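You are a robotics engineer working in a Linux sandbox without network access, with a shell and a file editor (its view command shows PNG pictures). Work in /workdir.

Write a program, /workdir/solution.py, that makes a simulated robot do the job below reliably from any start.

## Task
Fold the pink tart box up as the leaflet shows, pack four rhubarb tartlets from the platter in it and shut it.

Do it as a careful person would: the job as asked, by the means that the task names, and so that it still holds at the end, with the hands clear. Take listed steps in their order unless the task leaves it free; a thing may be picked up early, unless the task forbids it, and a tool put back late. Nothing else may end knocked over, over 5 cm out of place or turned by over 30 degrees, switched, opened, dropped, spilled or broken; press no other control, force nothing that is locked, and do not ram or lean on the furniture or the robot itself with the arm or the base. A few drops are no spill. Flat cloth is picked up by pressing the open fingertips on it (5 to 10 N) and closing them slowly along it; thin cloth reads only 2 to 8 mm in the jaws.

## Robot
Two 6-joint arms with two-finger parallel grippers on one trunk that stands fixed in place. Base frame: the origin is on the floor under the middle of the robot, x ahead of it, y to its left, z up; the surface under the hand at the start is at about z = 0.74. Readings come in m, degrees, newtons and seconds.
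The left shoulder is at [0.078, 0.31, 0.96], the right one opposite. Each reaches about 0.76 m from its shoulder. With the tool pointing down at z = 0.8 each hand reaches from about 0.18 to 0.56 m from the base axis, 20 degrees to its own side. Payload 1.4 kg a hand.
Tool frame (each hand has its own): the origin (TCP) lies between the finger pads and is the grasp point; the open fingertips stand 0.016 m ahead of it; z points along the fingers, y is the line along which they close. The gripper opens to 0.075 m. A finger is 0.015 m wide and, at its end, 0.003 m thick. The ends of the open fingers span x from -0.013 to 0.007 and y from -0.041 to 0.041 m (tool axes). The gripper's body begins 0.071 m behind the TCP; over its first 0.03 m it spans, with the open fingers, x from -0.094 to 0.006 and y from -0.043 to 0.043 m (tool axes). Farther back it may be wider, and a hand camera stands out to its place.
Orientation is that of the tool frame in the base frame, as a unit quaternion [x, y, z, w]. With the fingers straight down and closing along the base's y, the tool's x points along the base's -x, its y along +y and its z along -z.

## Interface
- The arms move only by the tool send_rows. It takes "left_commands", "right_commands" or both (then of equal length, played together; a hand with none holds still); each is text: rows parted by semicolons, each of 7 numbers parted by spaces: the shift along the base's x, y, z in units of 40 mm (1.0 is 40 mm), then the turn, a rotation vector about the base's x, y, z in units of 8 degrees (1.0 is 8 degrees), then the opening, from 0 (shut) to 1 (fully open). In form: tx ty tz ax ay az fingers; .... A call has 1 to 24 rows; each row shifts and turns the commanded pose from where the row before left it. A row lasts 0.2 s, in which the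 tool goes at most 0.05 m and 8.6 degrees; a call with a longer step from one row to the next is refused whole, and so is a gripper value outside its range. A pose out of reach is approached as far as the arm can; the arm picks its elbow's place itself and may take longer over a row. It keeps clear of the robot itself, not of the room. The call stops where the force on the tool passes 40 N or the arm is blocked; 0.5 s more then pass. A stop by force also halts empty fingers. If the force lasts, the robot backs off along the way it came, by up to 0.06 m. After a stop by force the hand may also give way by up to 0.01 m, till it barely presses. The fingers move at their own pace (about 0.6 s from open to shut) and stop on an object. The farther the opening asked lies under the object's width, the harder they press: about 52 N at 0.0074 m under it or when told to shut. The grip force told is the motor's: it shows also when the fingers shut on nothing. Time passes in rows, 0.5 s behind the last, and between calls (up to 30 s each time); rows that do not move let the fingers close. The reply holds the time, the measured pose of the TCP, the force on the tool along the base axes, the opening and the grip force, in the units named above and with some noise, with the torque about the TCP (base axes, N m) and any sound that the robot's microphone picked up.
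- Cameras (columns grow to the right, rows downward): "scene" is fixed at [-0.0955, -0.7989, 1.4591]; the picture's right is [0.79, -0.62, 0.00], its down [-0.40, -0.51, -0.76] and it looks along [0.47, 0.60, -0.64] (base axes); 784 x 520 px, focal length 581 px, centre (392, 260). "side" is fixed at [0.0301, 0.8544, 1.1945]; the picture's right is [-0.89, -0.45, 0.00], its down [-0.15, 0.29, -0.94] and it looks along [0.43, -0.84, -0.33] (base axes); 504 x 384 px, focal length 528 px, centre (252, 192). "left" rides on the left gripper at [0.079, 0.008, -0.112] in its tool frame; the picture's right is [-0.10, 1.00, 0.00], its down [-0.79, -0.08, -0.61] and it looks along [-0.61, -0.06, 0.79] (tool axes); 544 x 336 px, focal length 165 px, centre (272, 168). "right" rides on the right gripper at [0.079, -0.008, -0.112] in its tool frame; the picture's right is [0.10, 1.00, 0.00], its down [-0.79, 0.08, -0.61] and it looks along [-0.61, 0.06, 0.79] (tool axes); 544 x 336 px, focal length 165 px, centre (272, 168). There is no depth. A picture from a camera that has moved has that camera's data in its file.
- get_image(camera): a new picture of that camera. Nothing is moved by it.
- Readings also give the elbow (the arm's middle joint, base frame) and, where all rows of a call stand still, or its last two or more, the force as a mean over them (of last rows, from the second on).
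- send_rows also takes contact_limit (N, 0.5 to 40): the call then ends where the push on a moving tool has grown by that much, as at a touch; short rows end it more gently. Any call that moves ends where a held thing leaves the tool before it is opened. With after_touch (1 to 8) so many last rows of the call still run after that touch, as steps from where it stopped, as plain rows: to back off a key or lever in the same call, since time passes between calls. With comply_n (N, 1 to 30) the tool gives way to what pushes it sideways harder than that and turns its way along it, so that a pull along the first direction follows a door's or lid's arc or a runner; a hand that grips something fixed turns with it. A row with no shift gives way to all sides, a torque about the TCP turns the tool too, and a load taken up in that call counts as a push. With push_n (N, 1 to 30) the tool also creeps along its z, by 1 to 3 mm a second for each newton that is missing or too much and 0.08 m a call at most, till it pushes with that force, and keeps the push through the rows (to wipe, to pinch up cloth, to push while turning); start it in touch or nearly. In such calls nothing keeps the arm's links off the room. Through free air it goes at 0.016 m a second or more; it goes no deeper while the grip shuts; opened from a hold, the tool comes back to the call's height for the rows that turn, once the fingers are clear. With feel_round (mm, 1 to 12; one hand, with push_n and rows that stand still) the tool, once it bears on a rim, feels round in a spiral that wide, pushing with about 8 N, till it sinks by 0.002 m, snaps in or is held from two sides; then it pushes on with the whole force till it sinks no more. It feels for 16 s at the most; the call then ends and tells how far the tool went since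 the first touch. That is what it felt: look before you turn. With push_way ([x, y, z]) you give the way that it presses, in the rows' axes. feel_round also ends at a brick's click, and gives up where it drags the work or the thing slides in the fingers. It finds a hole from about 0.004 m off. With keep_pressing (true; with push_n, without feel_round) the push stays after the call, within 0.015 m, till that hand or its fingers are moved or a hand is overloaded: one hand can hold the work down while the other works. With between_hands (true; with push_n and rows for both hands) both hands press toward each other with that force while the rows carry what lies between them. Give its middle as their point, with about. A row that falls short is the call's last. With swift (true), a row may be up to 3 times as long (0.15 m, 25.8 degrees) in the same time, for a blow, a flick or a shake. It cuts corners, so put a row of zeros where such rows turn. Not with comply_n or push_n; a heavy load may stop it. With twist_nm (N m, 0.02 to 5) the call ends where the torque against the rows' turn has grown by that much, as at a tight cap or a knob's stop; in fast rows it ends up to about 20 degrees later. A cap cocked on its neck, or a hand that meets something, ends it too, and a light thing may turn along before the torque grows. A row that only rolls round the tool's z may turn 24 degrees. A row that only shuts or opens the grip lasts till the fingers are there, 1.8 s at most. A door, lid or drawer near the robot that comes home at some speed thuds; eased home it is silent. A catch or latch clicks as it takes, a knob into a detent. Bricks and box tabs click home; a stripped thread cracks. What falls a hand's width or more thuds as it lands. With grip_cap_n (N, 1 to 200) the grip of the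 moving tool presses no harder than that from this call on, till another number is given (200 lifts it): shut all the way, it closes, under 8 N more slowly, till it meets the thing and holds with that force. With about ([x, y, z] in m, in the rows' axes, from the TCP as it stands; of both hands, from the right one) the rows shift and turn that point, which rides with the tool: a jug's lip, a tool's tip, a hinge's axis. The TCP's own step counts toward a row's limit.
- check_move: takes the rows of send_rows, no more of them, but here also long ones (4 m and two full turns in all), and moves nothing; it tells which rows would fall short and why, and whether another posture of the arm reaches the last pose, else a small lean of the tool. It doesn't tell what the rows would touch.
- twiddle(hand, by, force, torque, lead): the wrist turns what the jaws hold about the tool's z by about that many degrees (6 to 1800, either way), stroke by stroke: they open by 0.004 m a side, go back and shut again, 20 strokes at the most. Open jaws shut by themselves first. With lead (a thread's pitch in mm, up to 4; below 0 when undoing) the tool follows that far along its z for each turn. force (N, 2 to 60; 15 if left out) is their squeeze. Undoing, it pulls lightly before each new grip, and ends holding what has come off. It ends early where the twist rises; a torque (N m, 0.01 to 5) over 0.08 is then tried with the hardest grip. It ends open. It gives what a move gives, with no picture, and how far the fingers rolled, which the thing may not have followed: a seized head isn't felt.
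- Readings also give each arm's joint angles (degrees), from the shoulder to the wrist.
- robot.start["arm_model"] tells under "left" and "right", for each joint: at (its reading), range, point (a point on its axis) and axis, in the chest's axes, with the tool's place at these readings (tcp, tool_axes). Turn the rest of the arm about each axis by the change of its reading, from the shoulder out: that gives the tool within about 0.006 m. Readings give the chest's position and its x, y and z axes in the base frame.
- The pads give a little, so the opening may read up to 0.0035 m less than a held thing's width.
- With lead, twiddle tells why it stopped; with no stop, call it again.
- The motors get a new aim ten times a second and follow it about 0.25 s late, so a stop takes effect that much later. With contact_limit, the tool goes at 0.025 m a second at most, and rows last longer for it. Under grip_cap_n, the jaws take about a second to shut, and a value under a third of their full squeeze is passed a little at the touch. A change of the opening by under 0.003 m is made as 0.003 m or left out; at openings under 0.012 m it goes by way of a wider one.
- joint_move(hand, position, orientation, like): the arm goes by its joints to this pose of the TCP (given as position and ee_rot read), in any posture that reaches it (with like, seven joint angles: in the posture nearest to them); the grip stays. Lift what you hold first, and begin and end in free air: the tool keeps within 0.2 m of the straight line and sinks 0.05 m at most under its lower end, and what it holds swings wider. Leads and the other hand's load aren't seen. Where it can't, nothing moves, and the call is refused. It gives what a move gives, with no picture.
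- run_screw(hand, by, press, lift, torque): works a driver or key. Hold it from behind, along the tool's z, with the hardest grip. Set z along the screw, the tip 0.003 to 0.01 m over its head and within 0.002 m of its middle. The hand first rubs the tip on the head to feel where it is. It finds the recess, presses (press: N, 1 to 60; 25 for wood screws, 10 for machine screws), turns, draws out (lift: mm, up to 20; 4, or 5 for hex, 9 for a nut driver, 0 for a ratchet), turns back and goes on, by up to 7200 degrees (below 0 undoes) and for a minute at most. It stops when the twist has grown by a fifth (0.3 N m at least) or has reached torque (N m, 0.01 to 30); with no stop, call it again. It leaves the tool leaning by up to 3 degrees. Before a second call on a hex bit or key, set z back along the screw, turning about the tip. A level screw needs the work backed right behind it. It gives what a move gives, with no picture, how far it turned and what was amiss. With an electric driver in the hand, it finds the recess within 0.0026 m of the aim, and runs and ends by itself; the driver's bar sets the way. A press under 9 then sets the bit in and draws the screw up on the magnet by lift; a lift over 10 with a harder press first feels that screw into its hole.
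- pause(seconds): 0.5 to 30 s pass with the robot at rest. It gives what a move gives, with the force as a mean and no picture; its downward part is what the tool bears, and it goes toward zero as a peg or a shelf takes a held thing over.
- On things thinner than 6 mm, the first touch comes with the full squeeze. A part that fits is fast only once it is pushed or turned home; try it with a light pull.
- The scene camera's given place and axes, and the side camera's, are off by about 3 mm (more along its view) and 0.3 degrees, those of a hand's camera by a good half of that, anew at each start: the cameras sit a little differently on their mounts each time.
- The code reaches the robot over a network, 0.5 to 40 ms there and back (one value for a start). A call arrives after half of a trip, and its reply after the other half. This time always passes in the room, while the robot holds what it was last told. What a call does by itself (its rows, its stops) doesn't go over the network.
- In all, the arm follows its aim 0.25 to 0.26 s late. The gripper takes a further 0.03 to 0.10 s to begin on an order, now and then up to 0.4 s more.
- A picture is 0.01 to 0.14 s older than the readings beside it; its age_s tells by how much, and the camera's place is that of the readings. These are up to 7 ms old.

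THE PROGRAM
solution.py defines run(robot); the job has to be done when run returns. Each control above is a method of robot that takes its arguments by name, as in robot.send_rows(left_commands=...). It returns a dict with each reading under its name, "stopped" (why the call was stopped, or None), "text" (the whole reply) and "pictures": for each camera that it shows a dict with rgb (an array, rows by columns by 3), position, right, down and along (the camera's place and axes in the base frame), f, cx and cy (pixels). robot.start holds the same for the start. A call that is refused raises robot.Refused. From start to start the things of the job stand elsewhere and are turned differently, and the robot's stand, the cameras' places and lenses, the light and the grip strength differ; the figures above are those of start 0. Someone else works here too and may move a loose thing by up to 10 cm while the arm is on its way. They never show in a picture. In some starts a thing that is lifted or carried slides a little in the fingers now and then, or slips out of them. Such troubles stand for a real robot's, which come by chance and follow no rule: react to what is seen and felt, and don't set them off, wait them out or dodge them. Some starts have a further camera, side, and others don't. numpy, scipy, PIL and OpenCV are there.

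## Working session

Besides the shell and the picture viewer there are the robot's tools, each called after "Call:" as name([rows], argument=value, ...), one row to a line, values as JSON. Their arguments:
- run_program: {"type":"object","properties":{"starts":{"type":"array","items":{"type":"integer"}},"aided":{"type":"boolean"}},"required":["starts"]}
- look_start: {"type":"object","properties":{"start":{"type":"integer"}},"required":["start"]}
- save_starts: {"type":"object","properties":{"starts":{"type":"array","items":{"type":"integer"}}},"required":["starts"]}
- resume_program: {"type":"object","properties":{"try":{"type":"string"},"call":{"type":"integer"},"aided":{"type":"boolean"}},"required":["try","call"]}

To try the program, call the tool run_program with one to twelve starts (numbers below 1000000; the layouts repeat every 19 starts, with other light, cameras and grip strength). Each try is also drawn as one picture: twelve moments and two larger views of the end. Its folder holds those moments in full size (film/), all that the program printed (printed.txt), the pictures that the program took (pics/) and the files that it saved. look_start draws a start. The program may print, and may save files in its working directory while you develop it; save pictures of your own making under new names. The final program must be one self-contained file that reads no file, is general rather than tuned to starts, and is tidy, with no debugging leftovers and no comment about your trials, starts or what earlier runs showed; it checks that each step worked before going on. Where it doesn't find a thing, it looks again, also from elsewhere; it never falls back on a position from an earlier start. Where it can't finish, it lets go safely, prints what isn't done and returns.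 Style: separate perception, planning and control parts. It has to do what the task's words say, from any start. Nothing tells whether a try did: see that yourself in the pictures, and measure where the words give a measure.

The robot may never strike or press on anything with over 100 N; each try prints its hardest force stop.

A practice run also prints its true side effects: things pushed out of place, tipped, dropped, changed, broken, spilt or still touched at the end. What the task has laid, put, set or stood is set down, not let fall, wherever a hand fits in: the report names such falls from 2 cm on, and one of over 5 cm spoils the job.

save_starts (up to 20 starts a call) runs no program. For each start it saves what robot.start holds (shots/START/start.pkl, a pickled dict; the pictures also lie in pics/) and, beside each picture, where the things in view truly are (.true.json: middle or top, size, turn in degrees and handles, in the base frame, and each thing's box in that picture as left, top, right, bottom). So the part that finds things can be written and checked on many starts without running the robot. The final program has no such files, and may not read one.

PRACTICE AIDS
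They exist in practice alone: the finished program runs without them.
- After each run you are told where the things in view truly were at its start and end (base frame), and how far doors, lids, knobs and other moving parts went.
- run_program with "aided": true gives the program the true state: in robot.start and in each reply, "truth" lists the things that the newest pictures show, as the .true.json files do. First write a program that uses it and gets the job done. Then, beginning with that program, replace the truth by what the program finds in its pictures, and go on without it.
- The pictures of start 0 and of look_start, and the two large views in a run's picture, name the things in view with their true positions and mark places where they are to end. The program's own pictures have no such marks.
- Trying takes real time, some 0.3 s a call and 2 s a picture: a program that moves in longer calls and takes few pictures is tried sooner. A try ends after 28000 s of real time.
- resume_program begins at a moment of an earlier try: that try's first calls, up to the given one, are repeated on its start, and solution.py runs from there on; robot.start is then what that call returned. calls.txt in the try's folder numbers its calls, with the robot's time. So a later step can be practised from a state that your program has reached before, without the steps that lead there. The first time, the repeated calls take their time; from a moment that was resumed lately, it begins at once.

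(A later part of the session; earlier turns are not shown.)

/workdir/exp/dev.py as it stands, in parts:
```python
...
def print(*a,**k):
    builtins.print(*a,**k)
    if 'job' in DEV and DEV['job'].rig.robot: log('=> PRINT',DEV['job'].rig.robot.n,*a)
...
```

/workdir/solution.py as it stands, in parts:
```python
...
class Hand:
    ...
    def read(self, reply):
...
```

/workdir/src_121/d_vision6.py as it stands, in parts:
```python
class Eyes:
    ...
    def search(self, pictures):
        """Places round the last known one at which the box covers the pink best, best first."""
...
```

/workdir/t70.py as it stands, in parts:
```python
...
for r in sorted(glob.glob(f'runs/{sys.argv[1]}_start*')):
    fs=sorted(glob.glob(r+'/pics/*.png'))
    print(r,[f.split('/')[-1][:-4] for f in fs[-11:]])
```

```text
truly, at the end (base frame, m): pink tart box middle [0.387, -0.184, 0.741], turned -155.0 degrees; pink tart box inside top [0.388, -0.185, 0.743], turned -155.0 degrees; pink tart box right lid wing middle [0.316, -0.222, 0.769], turned to 95.2 degrees (shut 90.0, open 0.0); pink tart box right side middle [0.309, -0.22, 0.767], turned to 91.5 degrees (shut 90.0, open 0.0); pink tart box back wall middle [0.426, -0.268, 0.767], turned to 87.7 degrees (shut 90.0, open 0.0); pink tart box lid middle [0.39, -0.19, 0.788], turned to 94.5 degrees (shut 90.0, open 0.0); pink tart box wall top middle [0.349, -0.104, 0.792], turned to 86.9 degrees (shut 90.0, open 0.0); pink tart box lid flap middle [0.353, -0.111, 0.764], turned to 85.2 degrees (shut 90.0, open 0.0); pink tart box inner wall middle [0.351, -0.107, 0.767], turned to 92.2 degrees (shut 90.0, open 0.0); pink tart box front wall middle [0.348, -0.101, 0.767], turned to 89.4 degrees (shut 90.0, open 0.0);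 pink tart box left side middle [0.465, -0.147, 0.767], turned to 89.6 degrees (shut 90.0, open 0.0); gift crate middle [0.645, 0.47, 0.76], turned -90.0 degrees
truly, parts that move: pink tart box right front ear turns from 90 (shut) to 0 (open) degrees: -0 at the start, -0 to 159.2 on the way, 92.2 at the end; pink tart box right side turns from 90 (shut) to 0 (open) degrees: 0 at the start, 0 to 133.8 on the way, 91.5 at the end; pink tart box right back ear turns from 90 (shut) to 0 (open) degrees: 0 at the start, 0 to 157.9 on the way, 89.5 at the end; pink tart box front wall turns from 90 (shut) to 0 (open) degrees: -0 at the start, -3.2 to 90.7 on the way, 89.4 at the end; pink tart box wall top turns from 90 (shut) to 0 (open) degrees: -0 at the start, -1.4 to 88 on the way, 86.9 at the end; pink tart box inner wall turns from 90 (shut) to 0 (open) degrees: 0 at the start, 0 to 138.4 on the way, 92.2 at the end; pink tart box back wall turns from 90 (shut) to 0 (open) degrees: -0 at the start, -1.7 to 90.5 on the way, 87.7 at the end; pink tart box right lid wing turns from 90 (shut) to 0 (open) degrees: 0 at the start, 0 to 164.4 on the way, 95.2 at the end
folding the inner panel: the jaws are empty
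packing tartlet 2: the left hand does not reach
The box is folded, packed and shut.

start 258: the program ran to its end; ended at 1075 s after 563 calls; force stops 1, the hardest at 40 N; side effects: none; picture: runs/121_start258/film.png
truly, at the start (base frame, m): pink tart box middle [0.384, -0.123, 0.741], turned 165.0 degrees; rhubarb tartlet middle [0.254, 0.225, 0.76], turned 79.0 degrees; pink tart box inside top [0.384, -0.125, 0.743], turned 165.0 degrees; rhubarb tartlet middle [0.383, 0.215, 0.76], turned 116.0 degrees; rhubarb tartlet middle [0.32, 0.284, 0.76], turned 42.0 degrees; rhubarb tartlet middle [0.317, 0.156, 0.76], turned 153.0 degrees; platter middle [0.318, 0.22, 0.744], turned -138.0 degrees; pink tart box right front ear middle [0.307, 0.019, 0.741], turned to -0.0 degrees (shut 90.0, open 0.0); pink tart box right side middle [0.276, -0.095, 0.741], turned to 0.0 degrees (shut 90.0, open 0.0); pink tart box front wall middle [0.414, -0.011, 0.741], turned to -0.0 degrees (shut 90.0, open 0.0); pink tart box wall top middle [0.421, 0.017, 0.741], turned to -0.0 degrees (shut 90.0, open 0.0); pink tart box inner wall middle [0.429, 0.044, 0.741], turned to 0.0 degrees (shut 90.0, open 0.0); pink tart box right back ear middle [0.247, -0.207, 0.741], turned to 0.0 degrees (shut 90.0, open 0.0); pink tart box back wall middle [0.354, -0.236, 0.741], turned to -0.0 degrees (shut 90.0, open 0.0); pink tart box left front ear middle [0.522, -0.038, 0.741], turned to -0.0 degrees (shut 90.0, open 0.0); pink tart box left side middle [0.492, -0.152, 0.741], turned to 0.0 degrees (shut 90.0, open 0.0)
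truly, at the end (base frame, m): pink tart box middle [0.372, -0.168, 0.741], turned -166.0 degrees; pink tart box inside top [0.372, -0.17, 0.743], turned -166.0 degrees; pink tart box back wall middle [0.395, -0.258, 0.767], turned to 87.6 degrees (shut 90.0, open 0.0); platter middle [0.318, 0.22, 0.744], turned -138.0 degrees; pink tart box right lid wing middle [0.293, -0.193, 0.769], turned to 89.3 degrees (shut 90.0, open 0.0); pink tart box right side middle [0.289, -0.19, 0.767], turned to 91.5 degrees (shut 90.0, open 0.0); pink tart box lid middle [0.374, -0.175, 0.788], turned to 94.5 degrees (shut 90.0, open 0.0); pink tart box left side middle [0.456, -0.147, 0.767], turned to 89.6 degrees (shut 90.0, open 0.0); pink tart box wall top middle [0.35, -0.082, 0.792], turned to 87.4 degrees (shut 90.0, open 0.0); gift crate middle [0.495, 0.62, 0.76], turned -90.0 degrees; pink tart box lid flap middle [0.352, -0.091, 0.764], turned to 85.2 degrees (shut 90.0, open 0.0); pink tart box inner wall middle [0.351, -0.086, 0.767], turned to 91.8 degrees (shut 90.0, open 0.0); pink tart box front wall middle [0.349, -0.079, 0.767], turned to 89.4 degrees (shut 90.0, open 0.0)
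truly, parts that move: pink tart box right front ear turns from 90 (shut) to 0 (open) degrees: -0 at the start, -0.6 to 158.7 on the way, 89.6 at the end; pink tart box right side turns from 90 (shut) to 0 (open) degrees: 0 at the start, 0 to 131.3 on the way, 91.5 at the end; pink tart box front wall turns from 90 (shut) to 0 (open) degrees: -0 at the start, -2.8 to 90.7 on the way, 89.4 at the end; pink tart box wall top turns from 90 (shut) to 0 (open) degrees: -0 at the start, -1.4 to 87.8 on the way, 87.4 at the end; pink tart box inner wall turns from 90 (shut) to 0 (open) degrees: 0 at the start, -0.3 to 139 on the way, 91.8 at the end; pink tart box right back ear turns from 90 (shut) to 0 (open) degrees: 0 at the start, -0.6 to 158.7 on the way, 90 at the end; pink tart box back wall turns from 90 (shut) to 0 (open) degrees: -0 at the start, -1.3 to 90.5 on the way, 87.6 at the end; pink tart box left front ear turns from 90 (shut) to 0 (open) degrees: -0 at the start, -0.2 to 158.2 on the way, 89.6 at the end
folding the near panel: the squeeze was stopped
The box is folded, packed and shut.

start 259: the program ran to its end; ended at 1089 s after 560 calls; force stops 1, the hardest at 40 N; side effects: none; picture: runs/121_start259/film.png
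truly, at the start (base frame, m): pink tart box middle [0.481, -0.307, 0.741], turned 173.0 degrees; rhubarb tartlet middle [0.453, 0.078, 0.76], turned -16.0 degrees; pink tart box inside top [0.481, -0.308, 0.743], turned 173.0 degrees; rhubarb tartlet middle [0.342, 0.013, 0.76], turned 95.0 degrees; rhubarb tartlet middle [0.368, 0.103, 0.76], turned 21.0 degrees; rhubarb tartlet middle [0.426, -0.012, 0.76], turned 58.0 degrees; pink tart box right front ear middle [0.384, -0.177, 0.741], turned to -0.0 degrees (shut 90.0, open 0.0); pink tart box right side middle [0.37, -0.293, 0.741], turned to 0.0 degrees (shut 90.0, open 0.0); pink tart box front wall middle [0.495, -0.191, 0.741], turned to -0.0 degrees (shut 90.0, open 0.0); pink tart box wall top middle [0.498, -0.163, 0.741], turned to -0.0 degrees (shut 90.0, open 0.0); pink tart box inner wall middle [0.502, -0.135, 0.741], turned to 0.0 degrees (shut 90.0, open 0.0); pink tart box right back ear middle [0.356, -0.409, 0.741], turned to 0.0 degrees (shut 90.0, open 0.0); pink tart box back wall middle [0.467, -0.423, 0.741], turned to -0.0 degrees (shut 90.0, open 0.0); platter middle [0.397, 0.046, 0.744], turned 164.0 degrees; pink tart box left front ear middle [0.606, -0.204, 0.741], turned to -0.0 degrees (shut 90.0, open 0.0); pink tart box left side middle [0.592, -0.32, 0.741], turned to 0.0 degrees (shut 90.0, open 0.0)
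truly, at the end (base frame, m): pink tart box middle [0.317, -0.217, 0.741], turned -174.0 degrees; pink tart box inside top [0.317, -0.219, 0.743], turned -174.0 degrees; pink tart box right back ear middle [0.267, -0.311, 0.767], turned to 89.6 degrees (shut 90.0, open 0.0); pink tart box back wall middle [0.326, -0.309, 0.767], turned to 87.7 degrees (shut 90.0, open 0.0); pink tart box lid middle [0.317, -0.224, 0.788], turned to 94.5 degrees (shut 90.0, open 0.0); pink tart box right lid wing middle [0.237, -0.229, 0.769], turned to 93.8 degrees (shut 90.0, open 0.0); pink tart box right side middle [0.23, -0.225, 0.767], turned to 89.6 degrees (shut 90.0, open 0.0); pink tart box left side middle [0.403, -0.209, 0.767], turned to 89.6 degrees (shut 90.0, open 0.0); pink tart box wall top middle [0.308, -0.129, 0.792], turned to 88.5 degrees (shut 90.0, open 0.0); pink tart box lid flap middle [0.309, -0.137, 0.764], turned to 85.2 degrees (shut 90.0, open 0.0); pink tart box inner wall middle [0.308, -0.133, 0.767], turned to 90.6 degrees (shut 90.0, open 0.0); pink tart box front wall middle [0.308, -0.126, 0.767], turned to 89.4 degrees (shut 90.0, open 0.0); gift crate middle [0.595, 0.47, 0.76], turned -90.0 degrees; platter middle [0.397, 0.046, 0.744], turned 164.0 degrees
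truly, parts that move: pink tart box right front ear turns from 90 (shut) to 0 (open) degrees: -0 at the start, -1.6 to 156.9 on the way, 89.6 at the end; pink tart box right side turns from 90 (shut) to 0 (open) degrees: 0 at the start, 0 to 132.4 on the way, 89.6 at the end; pink tart box front wall turns from 90 (shut) to 0 (open) degrees: -0 at the start, -2.3 to 90.6 on the way, 89.4 at the end; pink tart box wall top turns from 90 (shut) to 0 (open) degrees: -0 at the start, -0.8 to 89.1 on the way, 88.5 at the end; pink tart box inner wall turns from 90 (shut) to 0 (open) degrees: 0 at the start, 0 to 139.3 on the way, 90.6 at the end; pink tart box right back ear turns from 90 (shut) to 0 (open) degrees: 0 at the start, 0 to 158.4 on the way, 89.6 at the end; pink tart box back wall turns from 90 (shut) to 0 (open) degrees: -0 at the start, -1.6 to 90.5 on the way, 87.7 at the end; pink tart box left front ear turns from 90 (shut) to 0 (open) degrees: -0 at the start, -0 to 157.8 on the way, 89.6 at the end
The box is folded, packed and shut.

start 260: the program ran to its end; ended at 1137 s after 577 calls; force stops 0; side effects: none; picture: runs/121_start260/film.png
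truly, at the start (base frame, m): pink tart box middle [0.372, -0.057, 0.741], turned 167.0 degrees; rhubarb tartlet middle [0.412, 0.361, 0.76], turned -4.0 degrees; pink tart box inside top [0.372, -0.058, 0.743], turned 167.0 degrees; rhubarb tartlet middle [0.417, 0.232, 0.76], turned 33.0 degrees; rhubarb tartlet middle [0.35, 0.29, 0.76], turned 70.0 degrees; rhubarb tartlet middle [0.479, 0.303, 0.76], turned -41.0 degrees; pink tart box right side middle [0.263, -0.032, 0.741], turned to 0.0 degrees (shut 90.0, open 0.0); pink tart box right front ear middle [0.289, 0.083, 0.741], turned to -0.0 degrees (shut 90.0, open 0.0); platter middle [0.415, 0.296, 0.744], turned 139.0 degrees; pink tart box right back ear middle [0.238, -0.145, 0.741], turned to 0.0 degrees (shut 90.0, open 0.0); pink tart box front wall middle [0.398, 0.057, 0.741], turned to -0.0 degrees (shut 90.0, open 0.0); pink tart box wall top middle [0.404, 0.085, 0.741], turned to -0.0 degrees (shut 90.0, open 0.0); pink tart box back wall middle [0.346, -0.171, 0.741], turned to -0.0 degrees (shut 90.0, open 0.0); pink tart box inner wall middle [0.41, 0.112, 0.741], turned to 0.0 degrees (shut 90.0, open 0.0); pink tart box left side middle [0.481, -0.081, 0.741], turned to 0.0 degrees (shut 90.0, open 0.0); pink tart box left front ear middle [0.507, 0.033, 0.741], turned to -0.0 degrees (shut 90.0, open 0.0)
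truly, at the end (base frame, m): pink tart box middle [0.423, -0.106, 0.741], turned -167.0 degrees; pink tart box inside top [0.423, -0.107, 0.743], turned -167.0 degrees; platter middle [0.415, 0.296, 0.744], turned 139.0 degrees; pink tart box right back ear middle [0.385, -0.205, 0.767], turned to 89.4 degrees (shut 90.0, open 0.0); pink tart box back wall middle [0.443, -0.196, 0.767], turned to 87.6 degrees (shut 90.0, open 0.0); pink tart box right lid wing middle [0.345, -0.128, 0.769], turned to 94.8 degrees (shut 90.0, open 0.0); pink tart box right side middle [0.338, -0.125, 0.767], turned to 89.7 degrees (shut 90.0, open 0.0); pink tart box lid middle [0.424, -0.113, 0.789], turned to 94.3 degrees (shut 90.0, open 0.0); gift crate middle [0.495, 0.67, 0.76], turned -90.0 degrees; pink tart box left side middle [0.507, -0.087, 0.767], turned to 89.6 degrees (shut 90.0, open 0.0); pink tart box wall top middle [0.404, -0.019, 0.792], turned to 88.5 degrees (shut 90.0, open 0.0); pink tart box lid flap middle [0.405, -0.027, 0.765], turned to 85.4 degrees (shut 90.0, open 0.0)
truly, parts that move: pink tart box right side turns from 90 (shut) to 0 (open) degrees: 0 at the start, 0 to 132.2 on the way, 89.7 at the end; pink tart box right front ear turns from 90 (shut) to 0 (open) degrees: -0 at the start, -0 to 158.1 on the way, 89.6 at the end; pink tart box right back ear turns from 90 (shut) to 0 (open) degrees: 0 at the start, -0.8 to 158 on the way, 89.4 at the end; pink tart box front wall turns from 90 (shut) to 0 (open) degrees: -0 at the start, -2.7 to 90.8 on the way, 89.4 at the end; pink tart box wall top turns from 90 (shut) to 0 (open) degrees: -0 at the start, -4.9 to 89.8 on the way, 88.5 at the end; pink tart box back wall turns from 90 (shut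) to 0 (open) degrees: -0 at the start, -1.6 to 90.5 on the way, 87.6 at the end; pink tart box inner wall turns from 90 (shut) to 0 (open) degrees: 0 at the start, 0 to 139.5 on the way, 90.7 at the end; pink tart box left side turns from 90 (shut) to 0 (open) degrees: 0 at the start, 0 to 131.8 on the way, 89.6 at the end
The box is folded, packed and shut.

start 261: the program ran to its end; ended at 1015 s after 529 calls; force stops 0; side effects: none; picture: runs/121_start261/film.png
truly, at the start (base frame, m): pink tart box middle [0.362, -0.175, 0.741], turned 149.0 degrees; rhubarb tartlet middle [0.434, 0.24, 0.76], turned 11.0 degrees; pink tart box inside top [0.361, -0.176, 0.743], turned 149.0 degrees; rhubarb tartlet middle [0.526, 0.224, 0.76], turned -63.0 degrees; rhubarb tartlet middle [0.511, 0.137, 0.76], turned -100.0 degrees; rhubarb tartlet middle [0.419, 0.154, 0.76], turned -26.0 degrees; pink tart box right side middle [0.266, -0.118, 0.741], turned to 0.0 degrees (shut 90.0, open 0.0); pink tart box right front ear middle [0.326, -0.017, 0.741], turned to -0.0 degrees (shut 90.0, open 0.0); pink tart box front wall middle [0.422, -0.074, 0.741], turned to -0.0 degrees (shut 90.0, open 0.0); pink tart box wall top middle [0.436, -0.05, 0.741], turned to -0.0 degrees (shut 90.0, open 0.0); pink tart box right back ear middle [0.207, -0.218, 0.741], turned to 0.0 degrees (shut 90.0, open 0.0); pink tart box inner wall middle [0.45, -0.026, 0.741], turned to 0.0 degrees (shut 90.0, open 0.0); pink tart box back wall middle [0.303, -0.275, 0.741], turned to -0.0 degrees (shut 90.0, open 0.0); platter middle [0.472, 0.189, 0.744], turned 80.0 degrees; pink tart box left side middle [0.458, -0.232, 0.741], turned to -0.0 degrees (shut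 90.0, open 0.0); pink tart box left front ear middle [0.518, -0.13, 0.741], turned to -0.0 degrees (shut 90.0, open 0.0)
truly, at the end (base frame, m): pink tart box middle [0.366, -0.166, 0.741], turned -168.0 degrees; pink tart box inside top [0.366, -0.167, 0.743], turned -168.0 degrees; pink tart box right back ear middle [0.327, -0.264, 0.767], turned to 89.7 degrees (shut 90.0, open 0.0); pink tart box back wall middle [0.386, -0.256, 0.767], turned to 87.7 degrees (shut 90.0, open 0.0); pink tart box right lid wing middle [0.287, -0.187, 0.769], turned to 92.3 degrees (shut 90.0, open 0.0); pink tart box right side middle [0.281, -0.184, 0.767], turned to 89.6 degrees (shut 90.0, open 0.0); pink tart box lid middle [0.367, -0.172, 0.788], turned to 94.5 degrees (shut 90.0, open 0.0); platter middle [0.472, 0.189, 0.744], turned 80.0 degrees; pink tart box left lid wing middle [0.445, -0.153, 0.769], turned to 94.7 degrees (shut 90.0, open 0.0); pink tart box left side middle [0.45, -0.147, 0.767], turned to 89.6 degrees (shut 90.0, open 0.0); pink tart box wall top middle [0.347, -0.079, 0.792], turned to 86.8 degrees (shut 90.0, open 0.0); pink tart box lid flap middle [0.349, -0.087, 0.764], turned to 85.2 degrees (shut 90.0, open 0.0); pink tart box inner wall middle [0.348, -0.083, 0.767], turned to 92.4 degrees (shut 90.0, open 0.0); gift crate middle [0.545, 0.57, 0.76], turned -90.0 degrees; pink tart box front wall middle [0.346, -0.076, 0.767], turned to 89.4 degrees (shut 90.0, open 0.0)
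truly, parts that move: pink tart box right side turns from 90 (shut) to 0 (open) degrees: 0 at the start, 0 to 131.3 on the way, 89.6 at the end; pink tart box right front ear turns from 90 (shut) to 0 (open) degrees: -0 at the start, -0 to 159 on the way, 89.6 at the end; pink tart box front wall turns from 90 (shut) to 0 (open) degrees: -0 at the start, -1.4 to 90.6 on the way, 89.4 at the end; pink tart box wall top turns from 90 (shut) to 0 (open) degrees: -0 at the start, -0 to 87 on the way, 86.8 at the end; pink tart box right back ear turns from 90 (shut) to 0 (open) degrees: 0 at the start, -0.8 to 158.5 on the way, 89.7 at the end; pink tart box inner wall turns from 90 (shut) to 0 (open) degrees: 0 at the start, 0 to 138.3 on the way, 92.4 at the end; pink tart box back wall turns from 90 (shut) to 0 (open) degrees: -0 at the start, -1.7 to 90.5 on the way, 87.7 at the end; pink tart box left side turns from 90 (shut) to 0 (open) degrees: -0 at the start, -0 to 131.1 on the way, 89.6 at the end
The box is folded, packed and shut.

start 262: the program ran to its end; ended at 1165 s after 605 calls; force stops 0; side effects: none; picture: runs/121_start262/film.png
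truly, at the start (base frame, m): pink tart box middle [0.35, -0.139, 0.741], turned 176.0 degrees; rhubarb tartlet middle [0.497, 0.258, 0.76], turned -78.0 degrees; pink tart box inside top [0.35, -0.14, 0.743], turned 176.0 degrees; rhubarb tartlet middle [0.395, 0.18, 0.76], turned 171.0 degrees; rhubarb tartlet middle [0.482, 0.166, 0.76], turned -152.0 degrees; rhubarb tartlet middle [0.41, 0.272, 0.76], turned -115.0 degrees; platter middle [0.446, 0.219, 0.744], turned -9.0 degrees; pink tart box right front ear middle [0.247, -0.014, 0.741], turned to -0.0 degrees (shut 90.0, open 0.0); pink tart box front wall middle [0.358, -0.022, 0.741], turned to -0.0 degrees (shut 90.0, open 0.0); pink tart box wall top middle [0.36, 0.006, 0.741], turned to -0.0 degrees (shut 90.0, open 0.0); pink tart box right side middle [0.239, -0.131, 0.741], turned to 0.0 degrees (shut 90.0, open 0.0); pink tart box inner wall middle [0.362, 0.034, 0.741], turned to 0.0 degrees (shut 90.0, open 0.0); pink tart box left front ear middle [0.47, -0.029, 0.741], turned to -0.0 degrees (shut 90.0, open 0.0); pink tart box right back ear middle [0.231, -0.247, 0.741], turned to 0.0 degrees (shut 90.0, open 0.0); pink tart box left side middle [0.462, -0.146, 0.741], turned to 0.0 degrees (shut 90.0, open 0.0); pink tart box back wall middle [0.342, -0.255, 0.741], turned to -0.0 degrees (shut 90.0, open 0.0)
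truly, at the end (base frame, m): pink tart box middle [0.39, -0.161, 0.741], turned -168.0 degrees; pink tart box inside top [0.39, -0.163, 0.743], turned -168.0 degrees; pink tart box right back ear middle [0.351, -0.259, 0.767], turned to 89.5 degrees (shut 90.0, open 0.0); pink tart box back wall middle [0.409, -0.252, 0.767], turned to 87.7 degrees (shut 90.0, open 0.0); pink tart box right lid wing middle [0.312, -0.182, 0.769], turned to 95.1 degrees (shut 90.0, open 0.0); pink tart box right side middle [0.305, -0.179, 0.767], turned to 89.6 degrees (shut 90.0, open 0.0); pink tart box lid middle [0.391, -0.168, 0.788], turned to 94.5 degrees (shut 90.0, open 0.0); platter middle [0.446, 0.219, 0.744], turned -9.0 degrees; pink tart box left side middle [0.475, -0.143, 0.767], turned to 89.6 degrees (shut 90.0, open 0.0); pink tart box wall top middle [0.372, -0.074, 0.792], turned to 87.6 degrees (shut 90.0, open 0.0); pink tart box lid flap middle [0.374, -0.082, 0.764], turned to 85.2 degrees (shut 90.0, open 0.0); pink tart box inner wall middle [0.373, -0.078, 0.767], turned to 91.6 degrees (shut 90.0, open 0.0); pink tart box front wall middle [0.371, -0.071, 0.767], turned to 89.4 degrees (shut 90.0, open 0.0); gift crate middle [0.545, 0.62, 0.76], turned -90.0 degrees
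truly, parts that move: pink tart box right front ear turns from 90 (shut) to 0 (open) degrees: -0 at the start, -1.1 to 154.7 on the way, 89.6 at the end; pink tart box front wall turns from 90 (shut) to 0 (open) degrees: -0 at the start, -2 to 90.7 on the way, 89.4 at the end; pink tart box wall top turns from 90 (shut) to 0 (open) degrees: -0 at the start, -0.3 to 88.6 on the way, 87.6 at the end; pink tart box right side turns from 90 (shut) to 0 (open) degrees: 0 at the start, 0 to 135 on the way, 89.6 at the end; pink tart box inner wall turns from 90 (shut) to 0 (open) degrees: 0 at the start, 0 to 137.3 on the way, 91.6 at the end; pink tart box left front ear turns from 90 (shut) to 0 (open) degrees: -0 at the start, -0 to 158.5 on the way, 89.6 at the end; pink tart box right back ear turns from 90 (shut) to 0 (open) degrees: 0 at the start, -0.9 to 158.4 on the way, 89.5 at the end; pink tart box left side turns from 90 (shut) to 0 (open) degrees: 0 at the start, 0 to 132.2 on the way, 89.6 at the end
folding the far wing panel: the jaws are empty
The box is folded, packed and shut.

start 263: the program ran to its end; ended at 1139 s after 603 calls; force stops 1, the hardest at 40 N; side effects: none; picture: runs/121_start263/film.png
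truly, at the start (base frame, m): pink tart box middle [0.365, -0.046, 0.741], turned -169.0 degrees; rhubarb tartlet middle [0.386, 0.233, 0.76], turned -79.0 degrees; pink tart box inside top [0.365, -0.047, 0.743], turned -169.0 degrees; rhubarb tartlet middle [0.37, 0.319, 0.76], turned -42.0 degrees; rhubarb tartlet middle [0.294, 0.215, 0.76], turned -5.0 degrees; rhubarb tartlet middle [0.278, 0.302, 0.76], turned 32.0 degrees; pink tart box right front ear middle [0.233, 0.049, 0.741], turned to -0.0 degrees (shut 90.0, open 0.0); pink tart box right side middle [0.255, -0.066, 0.741], turned to 0.0 degrees (shut 90.0, open 0.0); pink tart box front wall middle [0.343, 0.069, 0.741], turned to -0.0 degrees (shut 90.0, open 0.0); pink tart box wall top middle [0.338, 0.097, 0.741], turned to -0.0 degrees (shut 90.0, open 0.0); pink tart box inner wall middle [0.333, 0.125, 0.741], turned to 0.0 degrees (shut 90.0, open 0.0); pink tart box right back ear middle [0.276, -0.18, 0.741], turned to 0.0 degrees (shut 90.0, open 0.0); platter middle [0.332, 0.267, 0.744], turned 101.0 degrees; pink tart box back wall middle [0.386, -0.16, 0.741], turned to -0.0 degrees (shut 90.0, open 0.0); pink tart box left front ear middle [0.453, 0.09, 0.741], turned to -0.0 degrees (shut 90.0, open 0.0); pink tart box left side middle [0.474, -0.025, 0.741], turned to 0.0 degrees (shut 90.0, open 0.0)
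truly, at the end (base frame, m): pink tart box middle [0.404, -0.13, 0.741], turned -168.0 degrees; pink tart box inside top [0.405, -0.132, 0.743], turned -168.0 degrees; platter middle [0.332, 0.267, 0.744], turned 101.0 degrees; pink tart box right back ear middle [0.365, -0.229, 0.766], turned to 89.5 degrees (shut 90.0, open 0.0); pink tart box back wall middle [0.423, -0.221, 0.767], turned to 87.6 degrees (shut 90.0, open 0.0); pink tart box right lid wing middle [0.326, -0.151, 0.769], turned to 94.9 degrees (shut 90.0, open 0.0); pink tart box right side middle [0.32, -0.148, 0.767], turned to 90.5 degrees (shut 90.0, open 0.0); pink tart box lid middle [0.406, -0.137, 0.788], turned to 94.5 degrees (shut 90.0, open 0.0); pink tart box left lid wing middle [0.484, -0.118, 0.769], turned to 94.6 degrees (shut 90.0, open 0.0); pink tart box left side middle [0.489, -0.113, 0.767], turned to 89.6 degrees (shut 90.0, open 0.0); pink tart box wall top middle [0.386, -0.044, 0.792], turned to 88.0 degrees (shut 90.0, open 0.0); pink tart box lid flap middle [0.388, -0.052, 0.764], turned to 85.2 degrees (shut 90.0, open 0.0); pink tart box inner wall middle [0.387, -0.047, 0.767], turned to 91.2 degrees (shut 90.0, open 0.0); pink tart box front wall middle [0.386, -0.04, 0.767], turned to 89.4 degrees (shut 90.0, open 0.0); gift crate middle [0.545, 0.67, 0.76], turned -90.0 degrees
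truly, parts that move: pink tart box right front ear turns from 90 (shut) to 0 (open) degrees: -0 at the start, -0.6 to 157.1 on the way, 89.6 at the end; pink tart box right side turns from 90 (shut) to 0 (open) degrees: 0 at the start, 0 to 134.7 on the way, 90.5 at the end; pink tart box front wall turns from 90 (shut) to 0 (open) degrees: -0 at the start, -2.3 to 90.6 on the way, 89.4 at the end; pink tart box wall top turns from 90 (shut) to 0 (open) degrees: -0 at the start, -0.1 to 88.3 on the way, 88 at the end; pink tart box inner wall turns from 90 (shut) to 0 (open) degrees: 0 at the start, -0.4 to 132.7 on the way, 91.2 at the end; pink tart box right back ear turns from 90 (shut) to 0 (open) degrees: 0 at the start, -0.6 to 158.4 on the way, 89.5 at the end; pink tart box back wall turns from 90 (shut) to 0 (open) degrees: -0 at the start, -2.1 to 90.5 on the way, 87.6 at the end; pink tart box left front ear turns from 90 (shut) to 0 (open) degrees: -0 at the start, -1 to 128.7 on the way, 89.6 at the end
folding the far panel: the squeeze was stopped
packing tartlet 2: the tartlet is not where it was
The box is folded, packed and shut.
```

```bash
cd /workdir; ls runs/121_start256; ls runs/121_start256/pics | tail -22 | paste -sd' '; ls runs/121_start256/film | paste -sd' '
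```

```text
calls.txt
film
film.png
pics
printed.txt
solution.py
580_right.json 580_right.png 585_right.json 585_right.png 586_scene.json 586_scene.png 587_side.json 587_side.png 590_left.json 590_left.png 593_right.json 593_right.png 598_left.json 598_left.png 602_right.json 602_right.png 622_left.json 622_left.png 623_scene.json 623_scene.png 624_side.json 624_side.png
00_0s.png 01_71s.png 02_117s.png 03_228s.png 04_372s.png 05_474s.png 06_598s.png 07_686s.png 08_874s.png 09_917s.png 10_978s.png 11_1060s.png
```

View /workdir/runs/121_start256/film.png

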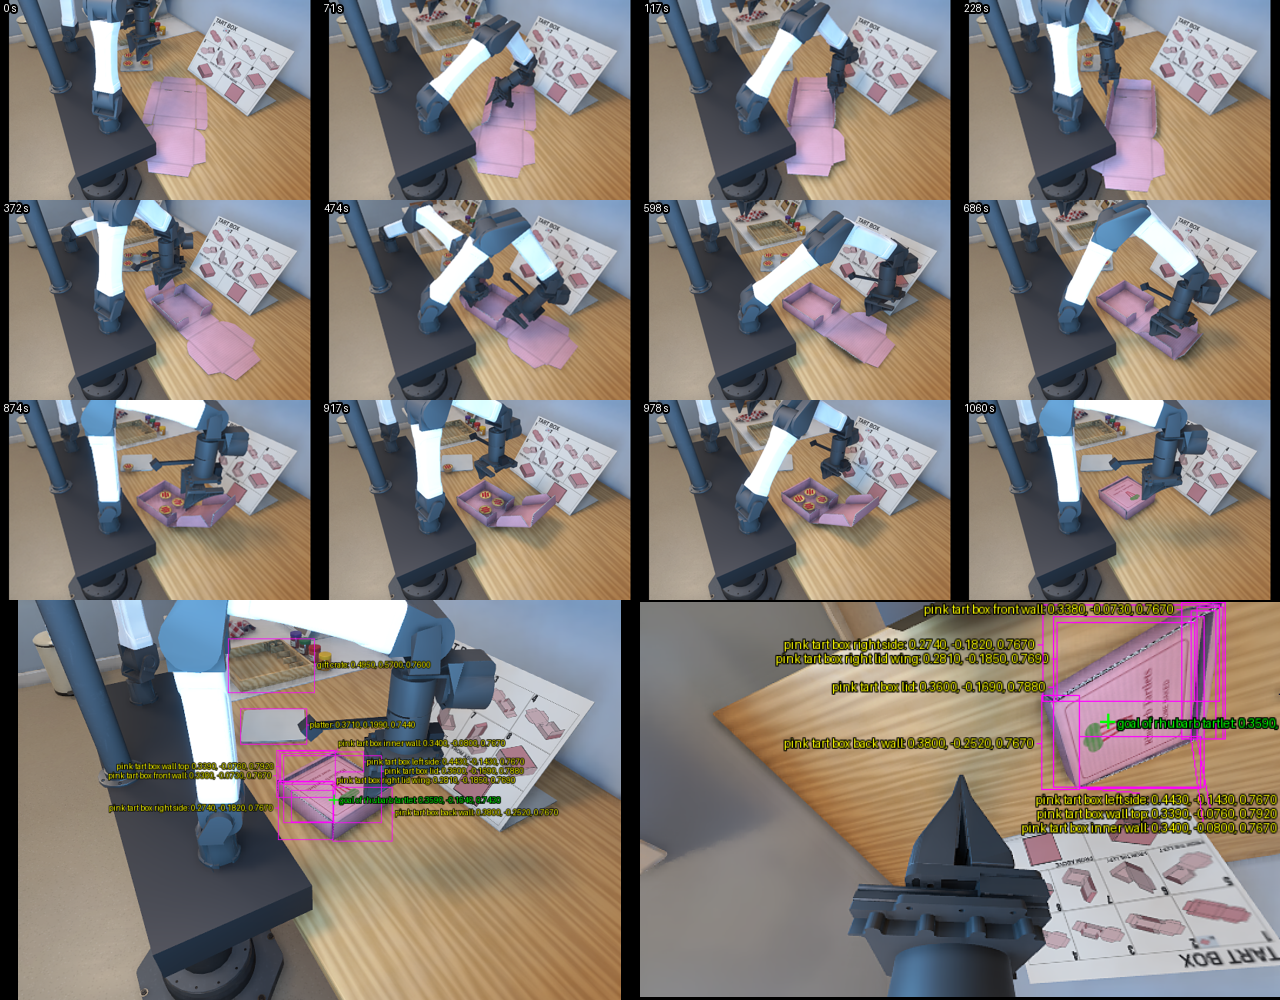

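```bash
cd /workdir && cat > mont.py <<'EOF'
# montage: last picture from above of the open box, and the last moment, for each start of a run
import sys,glob,json,re,cv2,numpy as np,os
run=sys.argv[1]; cells=[]
for d in sorted(glob.glob(f'runs/{run}_start*')):
    fs=sorted(glob.glob(d+'/pics/*.png'),key=lambda f:int(os.path.basename(f).split('_')[0]))
    fs=[f for f in fs if re.search('left|right',f)][-14:]
    def score(f):
        j=json.load(open(f[:-4]+'.json')); return j
    best=None
    for a,b in zip(fs,fs[1:]):
        na,nb=(os.path.basename(x)[:-4].split('_') for x in (a,b))
        if na[1]==nb[1] and int(nb[0])==int(na[0])+1: best=b
    im=cv2.imread(best or fs[0]); h,w=im.shape[:2]
    hsv=cv2.cvtColor(im,cv2.COLOR_BGR2HSV)
    im=cv2.resize(im[40:240,150:390],(240,200))
    end=cv2.imread(sorted(glob.glob(d+'/film/*.png'))[-1]); end=cv2.resize(end,(300,200),interpolation=cv2.INTER_AREA)
    c=np.hstack([im,end]); cv2.putText(c,d.split('start')[1],(4,18),0,.6,(0,255,255),2); cells.append(c)
while len(cells)%3: cells.append(cells[0]*0)
cv2.imwrite(f'v/mont{run}.png',np.vstack([np.hstack(cells[i:i+3]) for i in range(0,len(cells),3)]))
EOF
python3 mont.py 121
```

```text
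(no output)
```

View /workdir/v/mont121.png

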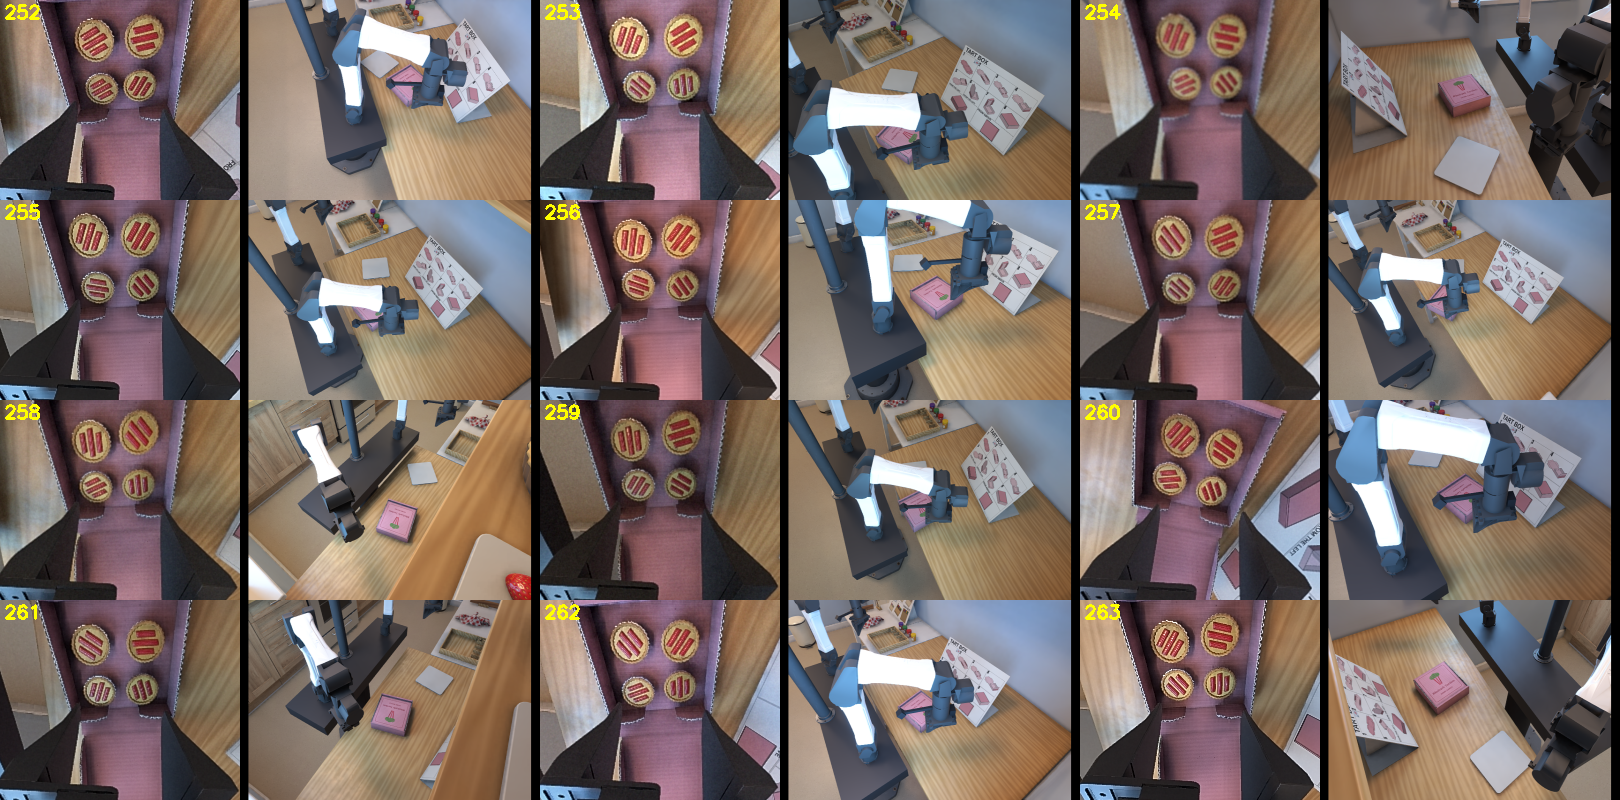

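```bash
cd /workdir; cat > strip.py <<'EOF'
import sys,glob,os,cv2,numpy as np
rows=[]
for spec in sys.argv[1:]:
    d,a,b=spec.split(':')
    fs=sorted(glob.glob(f'runs/{d}/pics/*left.png'),key=lambda f:int(os.path.basename(f).split('_')[0]))
    fs=fs[int(a):int(b)]; cells=[]
    for f in fs:
        im=cv2.resize(cv2.imread(f)[60:300,152:392],(180,180),interpolation=cv2.INTER_AREA); cv2.putText(im,os.path.basename(f)[:3],(3,14),0,.5,(0,255,255),1); cells.append(im)
    while len(cells)%8: cells.append(cells[0]*0)
    rows+=[np.hstack(cells[i:i+8]) for i in range(0,len(cells),8)]
cv2.imwrite('v/strip.png',np.vstack(rows))
EOF
python3 strip.py 121_start257:-20:-4 121_start256:-19:-3
```

```text
(no output)
```

View /workdir/v/strip.png

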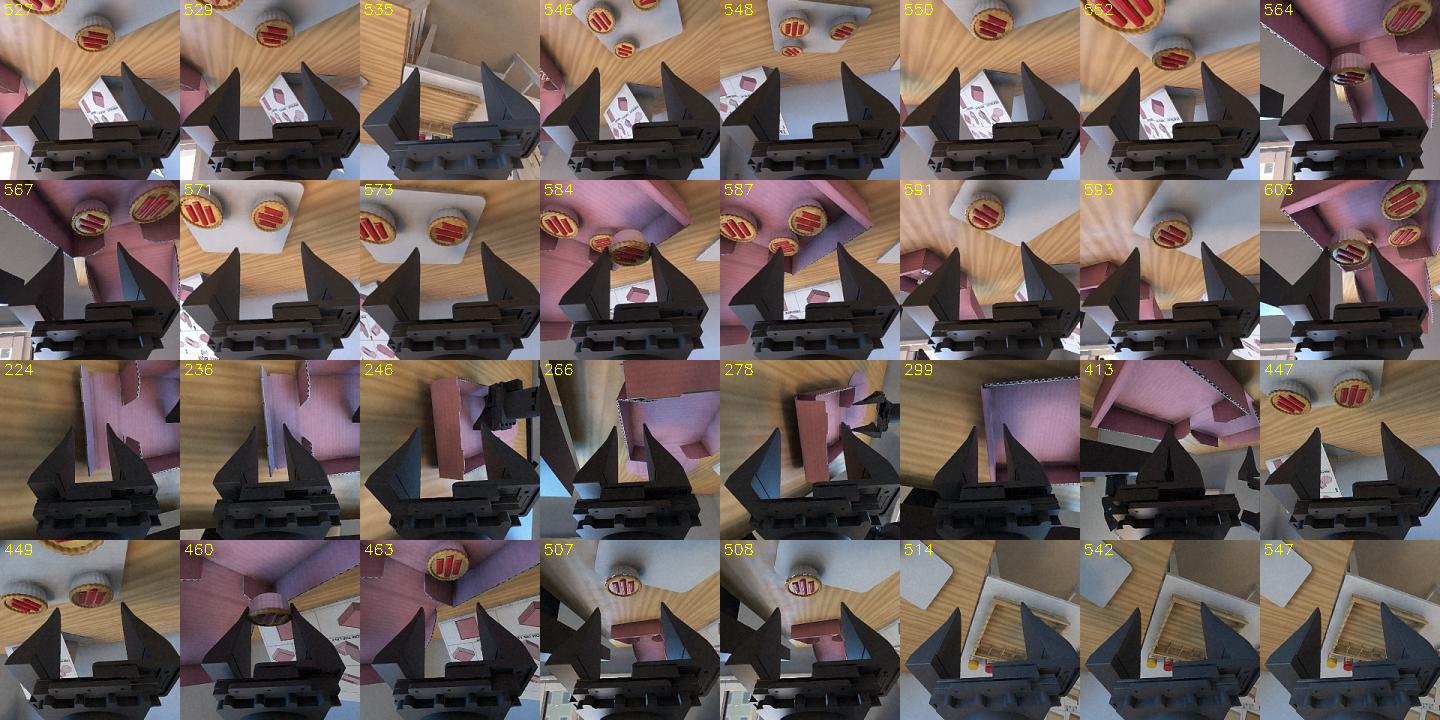

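```bash
cd /workdir && cmp solution.py solution_121.py && python3 - <<'EOF'
import ast,re,collections
s=open('solution.py').read(); t=ast.parse(s)
words=collections.Counter(re.findall(r'[A-Za-z_]\w*',s))
names=[n.name for n in ast.walk(t) if isinstance(n,(ast.FunctionDef,ast.ClassDef))]
names+=[x.id for n in t.body if isinstance(n,ast.Assign) for x in ast.walk(n.targets[0]) if isinstance(x,ast.Name)]
print('unused:',[n for n in names if words[n]<2])
print('long lines:',sum(len(l)>120 for l in s.splitlines()))
print([l.strip() for l in s.splitlines() if re.search(r'\b(trial|debug|truth|TODO|earlier|layout|practice)\b|print\(|open\(',l)])
EOF
sed -n 1,24p solution.py
```

```text
unused: ['run', '__getitem__']
long lines: 0
['print(f"{what}: {reason}")', 'print("The box is folded, packed and shut.")', 'print(f"Not done: {step}, and the steps after it.")']
"""Fold the pink tart box, pack four tartlets in it and shut it.

Models:      the arms' kinematics, and the box's die-cut as a tree of hinged panels.
Perception:  fits that die-cut to the pictures, which gives the box's place, the angle of each
             crease and the arms' own errors; finds the tartlets and what stands round about.
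Planning:    lists the strokes that can do a step, picks one that is in reach and clear of
             everything, or else a place to slide the box to.
Control:     turns poses and pushes into aims for the soft joints, and makes the motions.
The job:     the steps in their order, each checked by eye and repeated if it has not worked.

Lengths are in metres and forces in newtons.
"""
import contextlib
import copy
import itertools
import re

import cv2
import numpy as np
from scipy.spatial.transform import Rotation


class Stuck(Exception):
    """A step cannot be done as things stand."""
```

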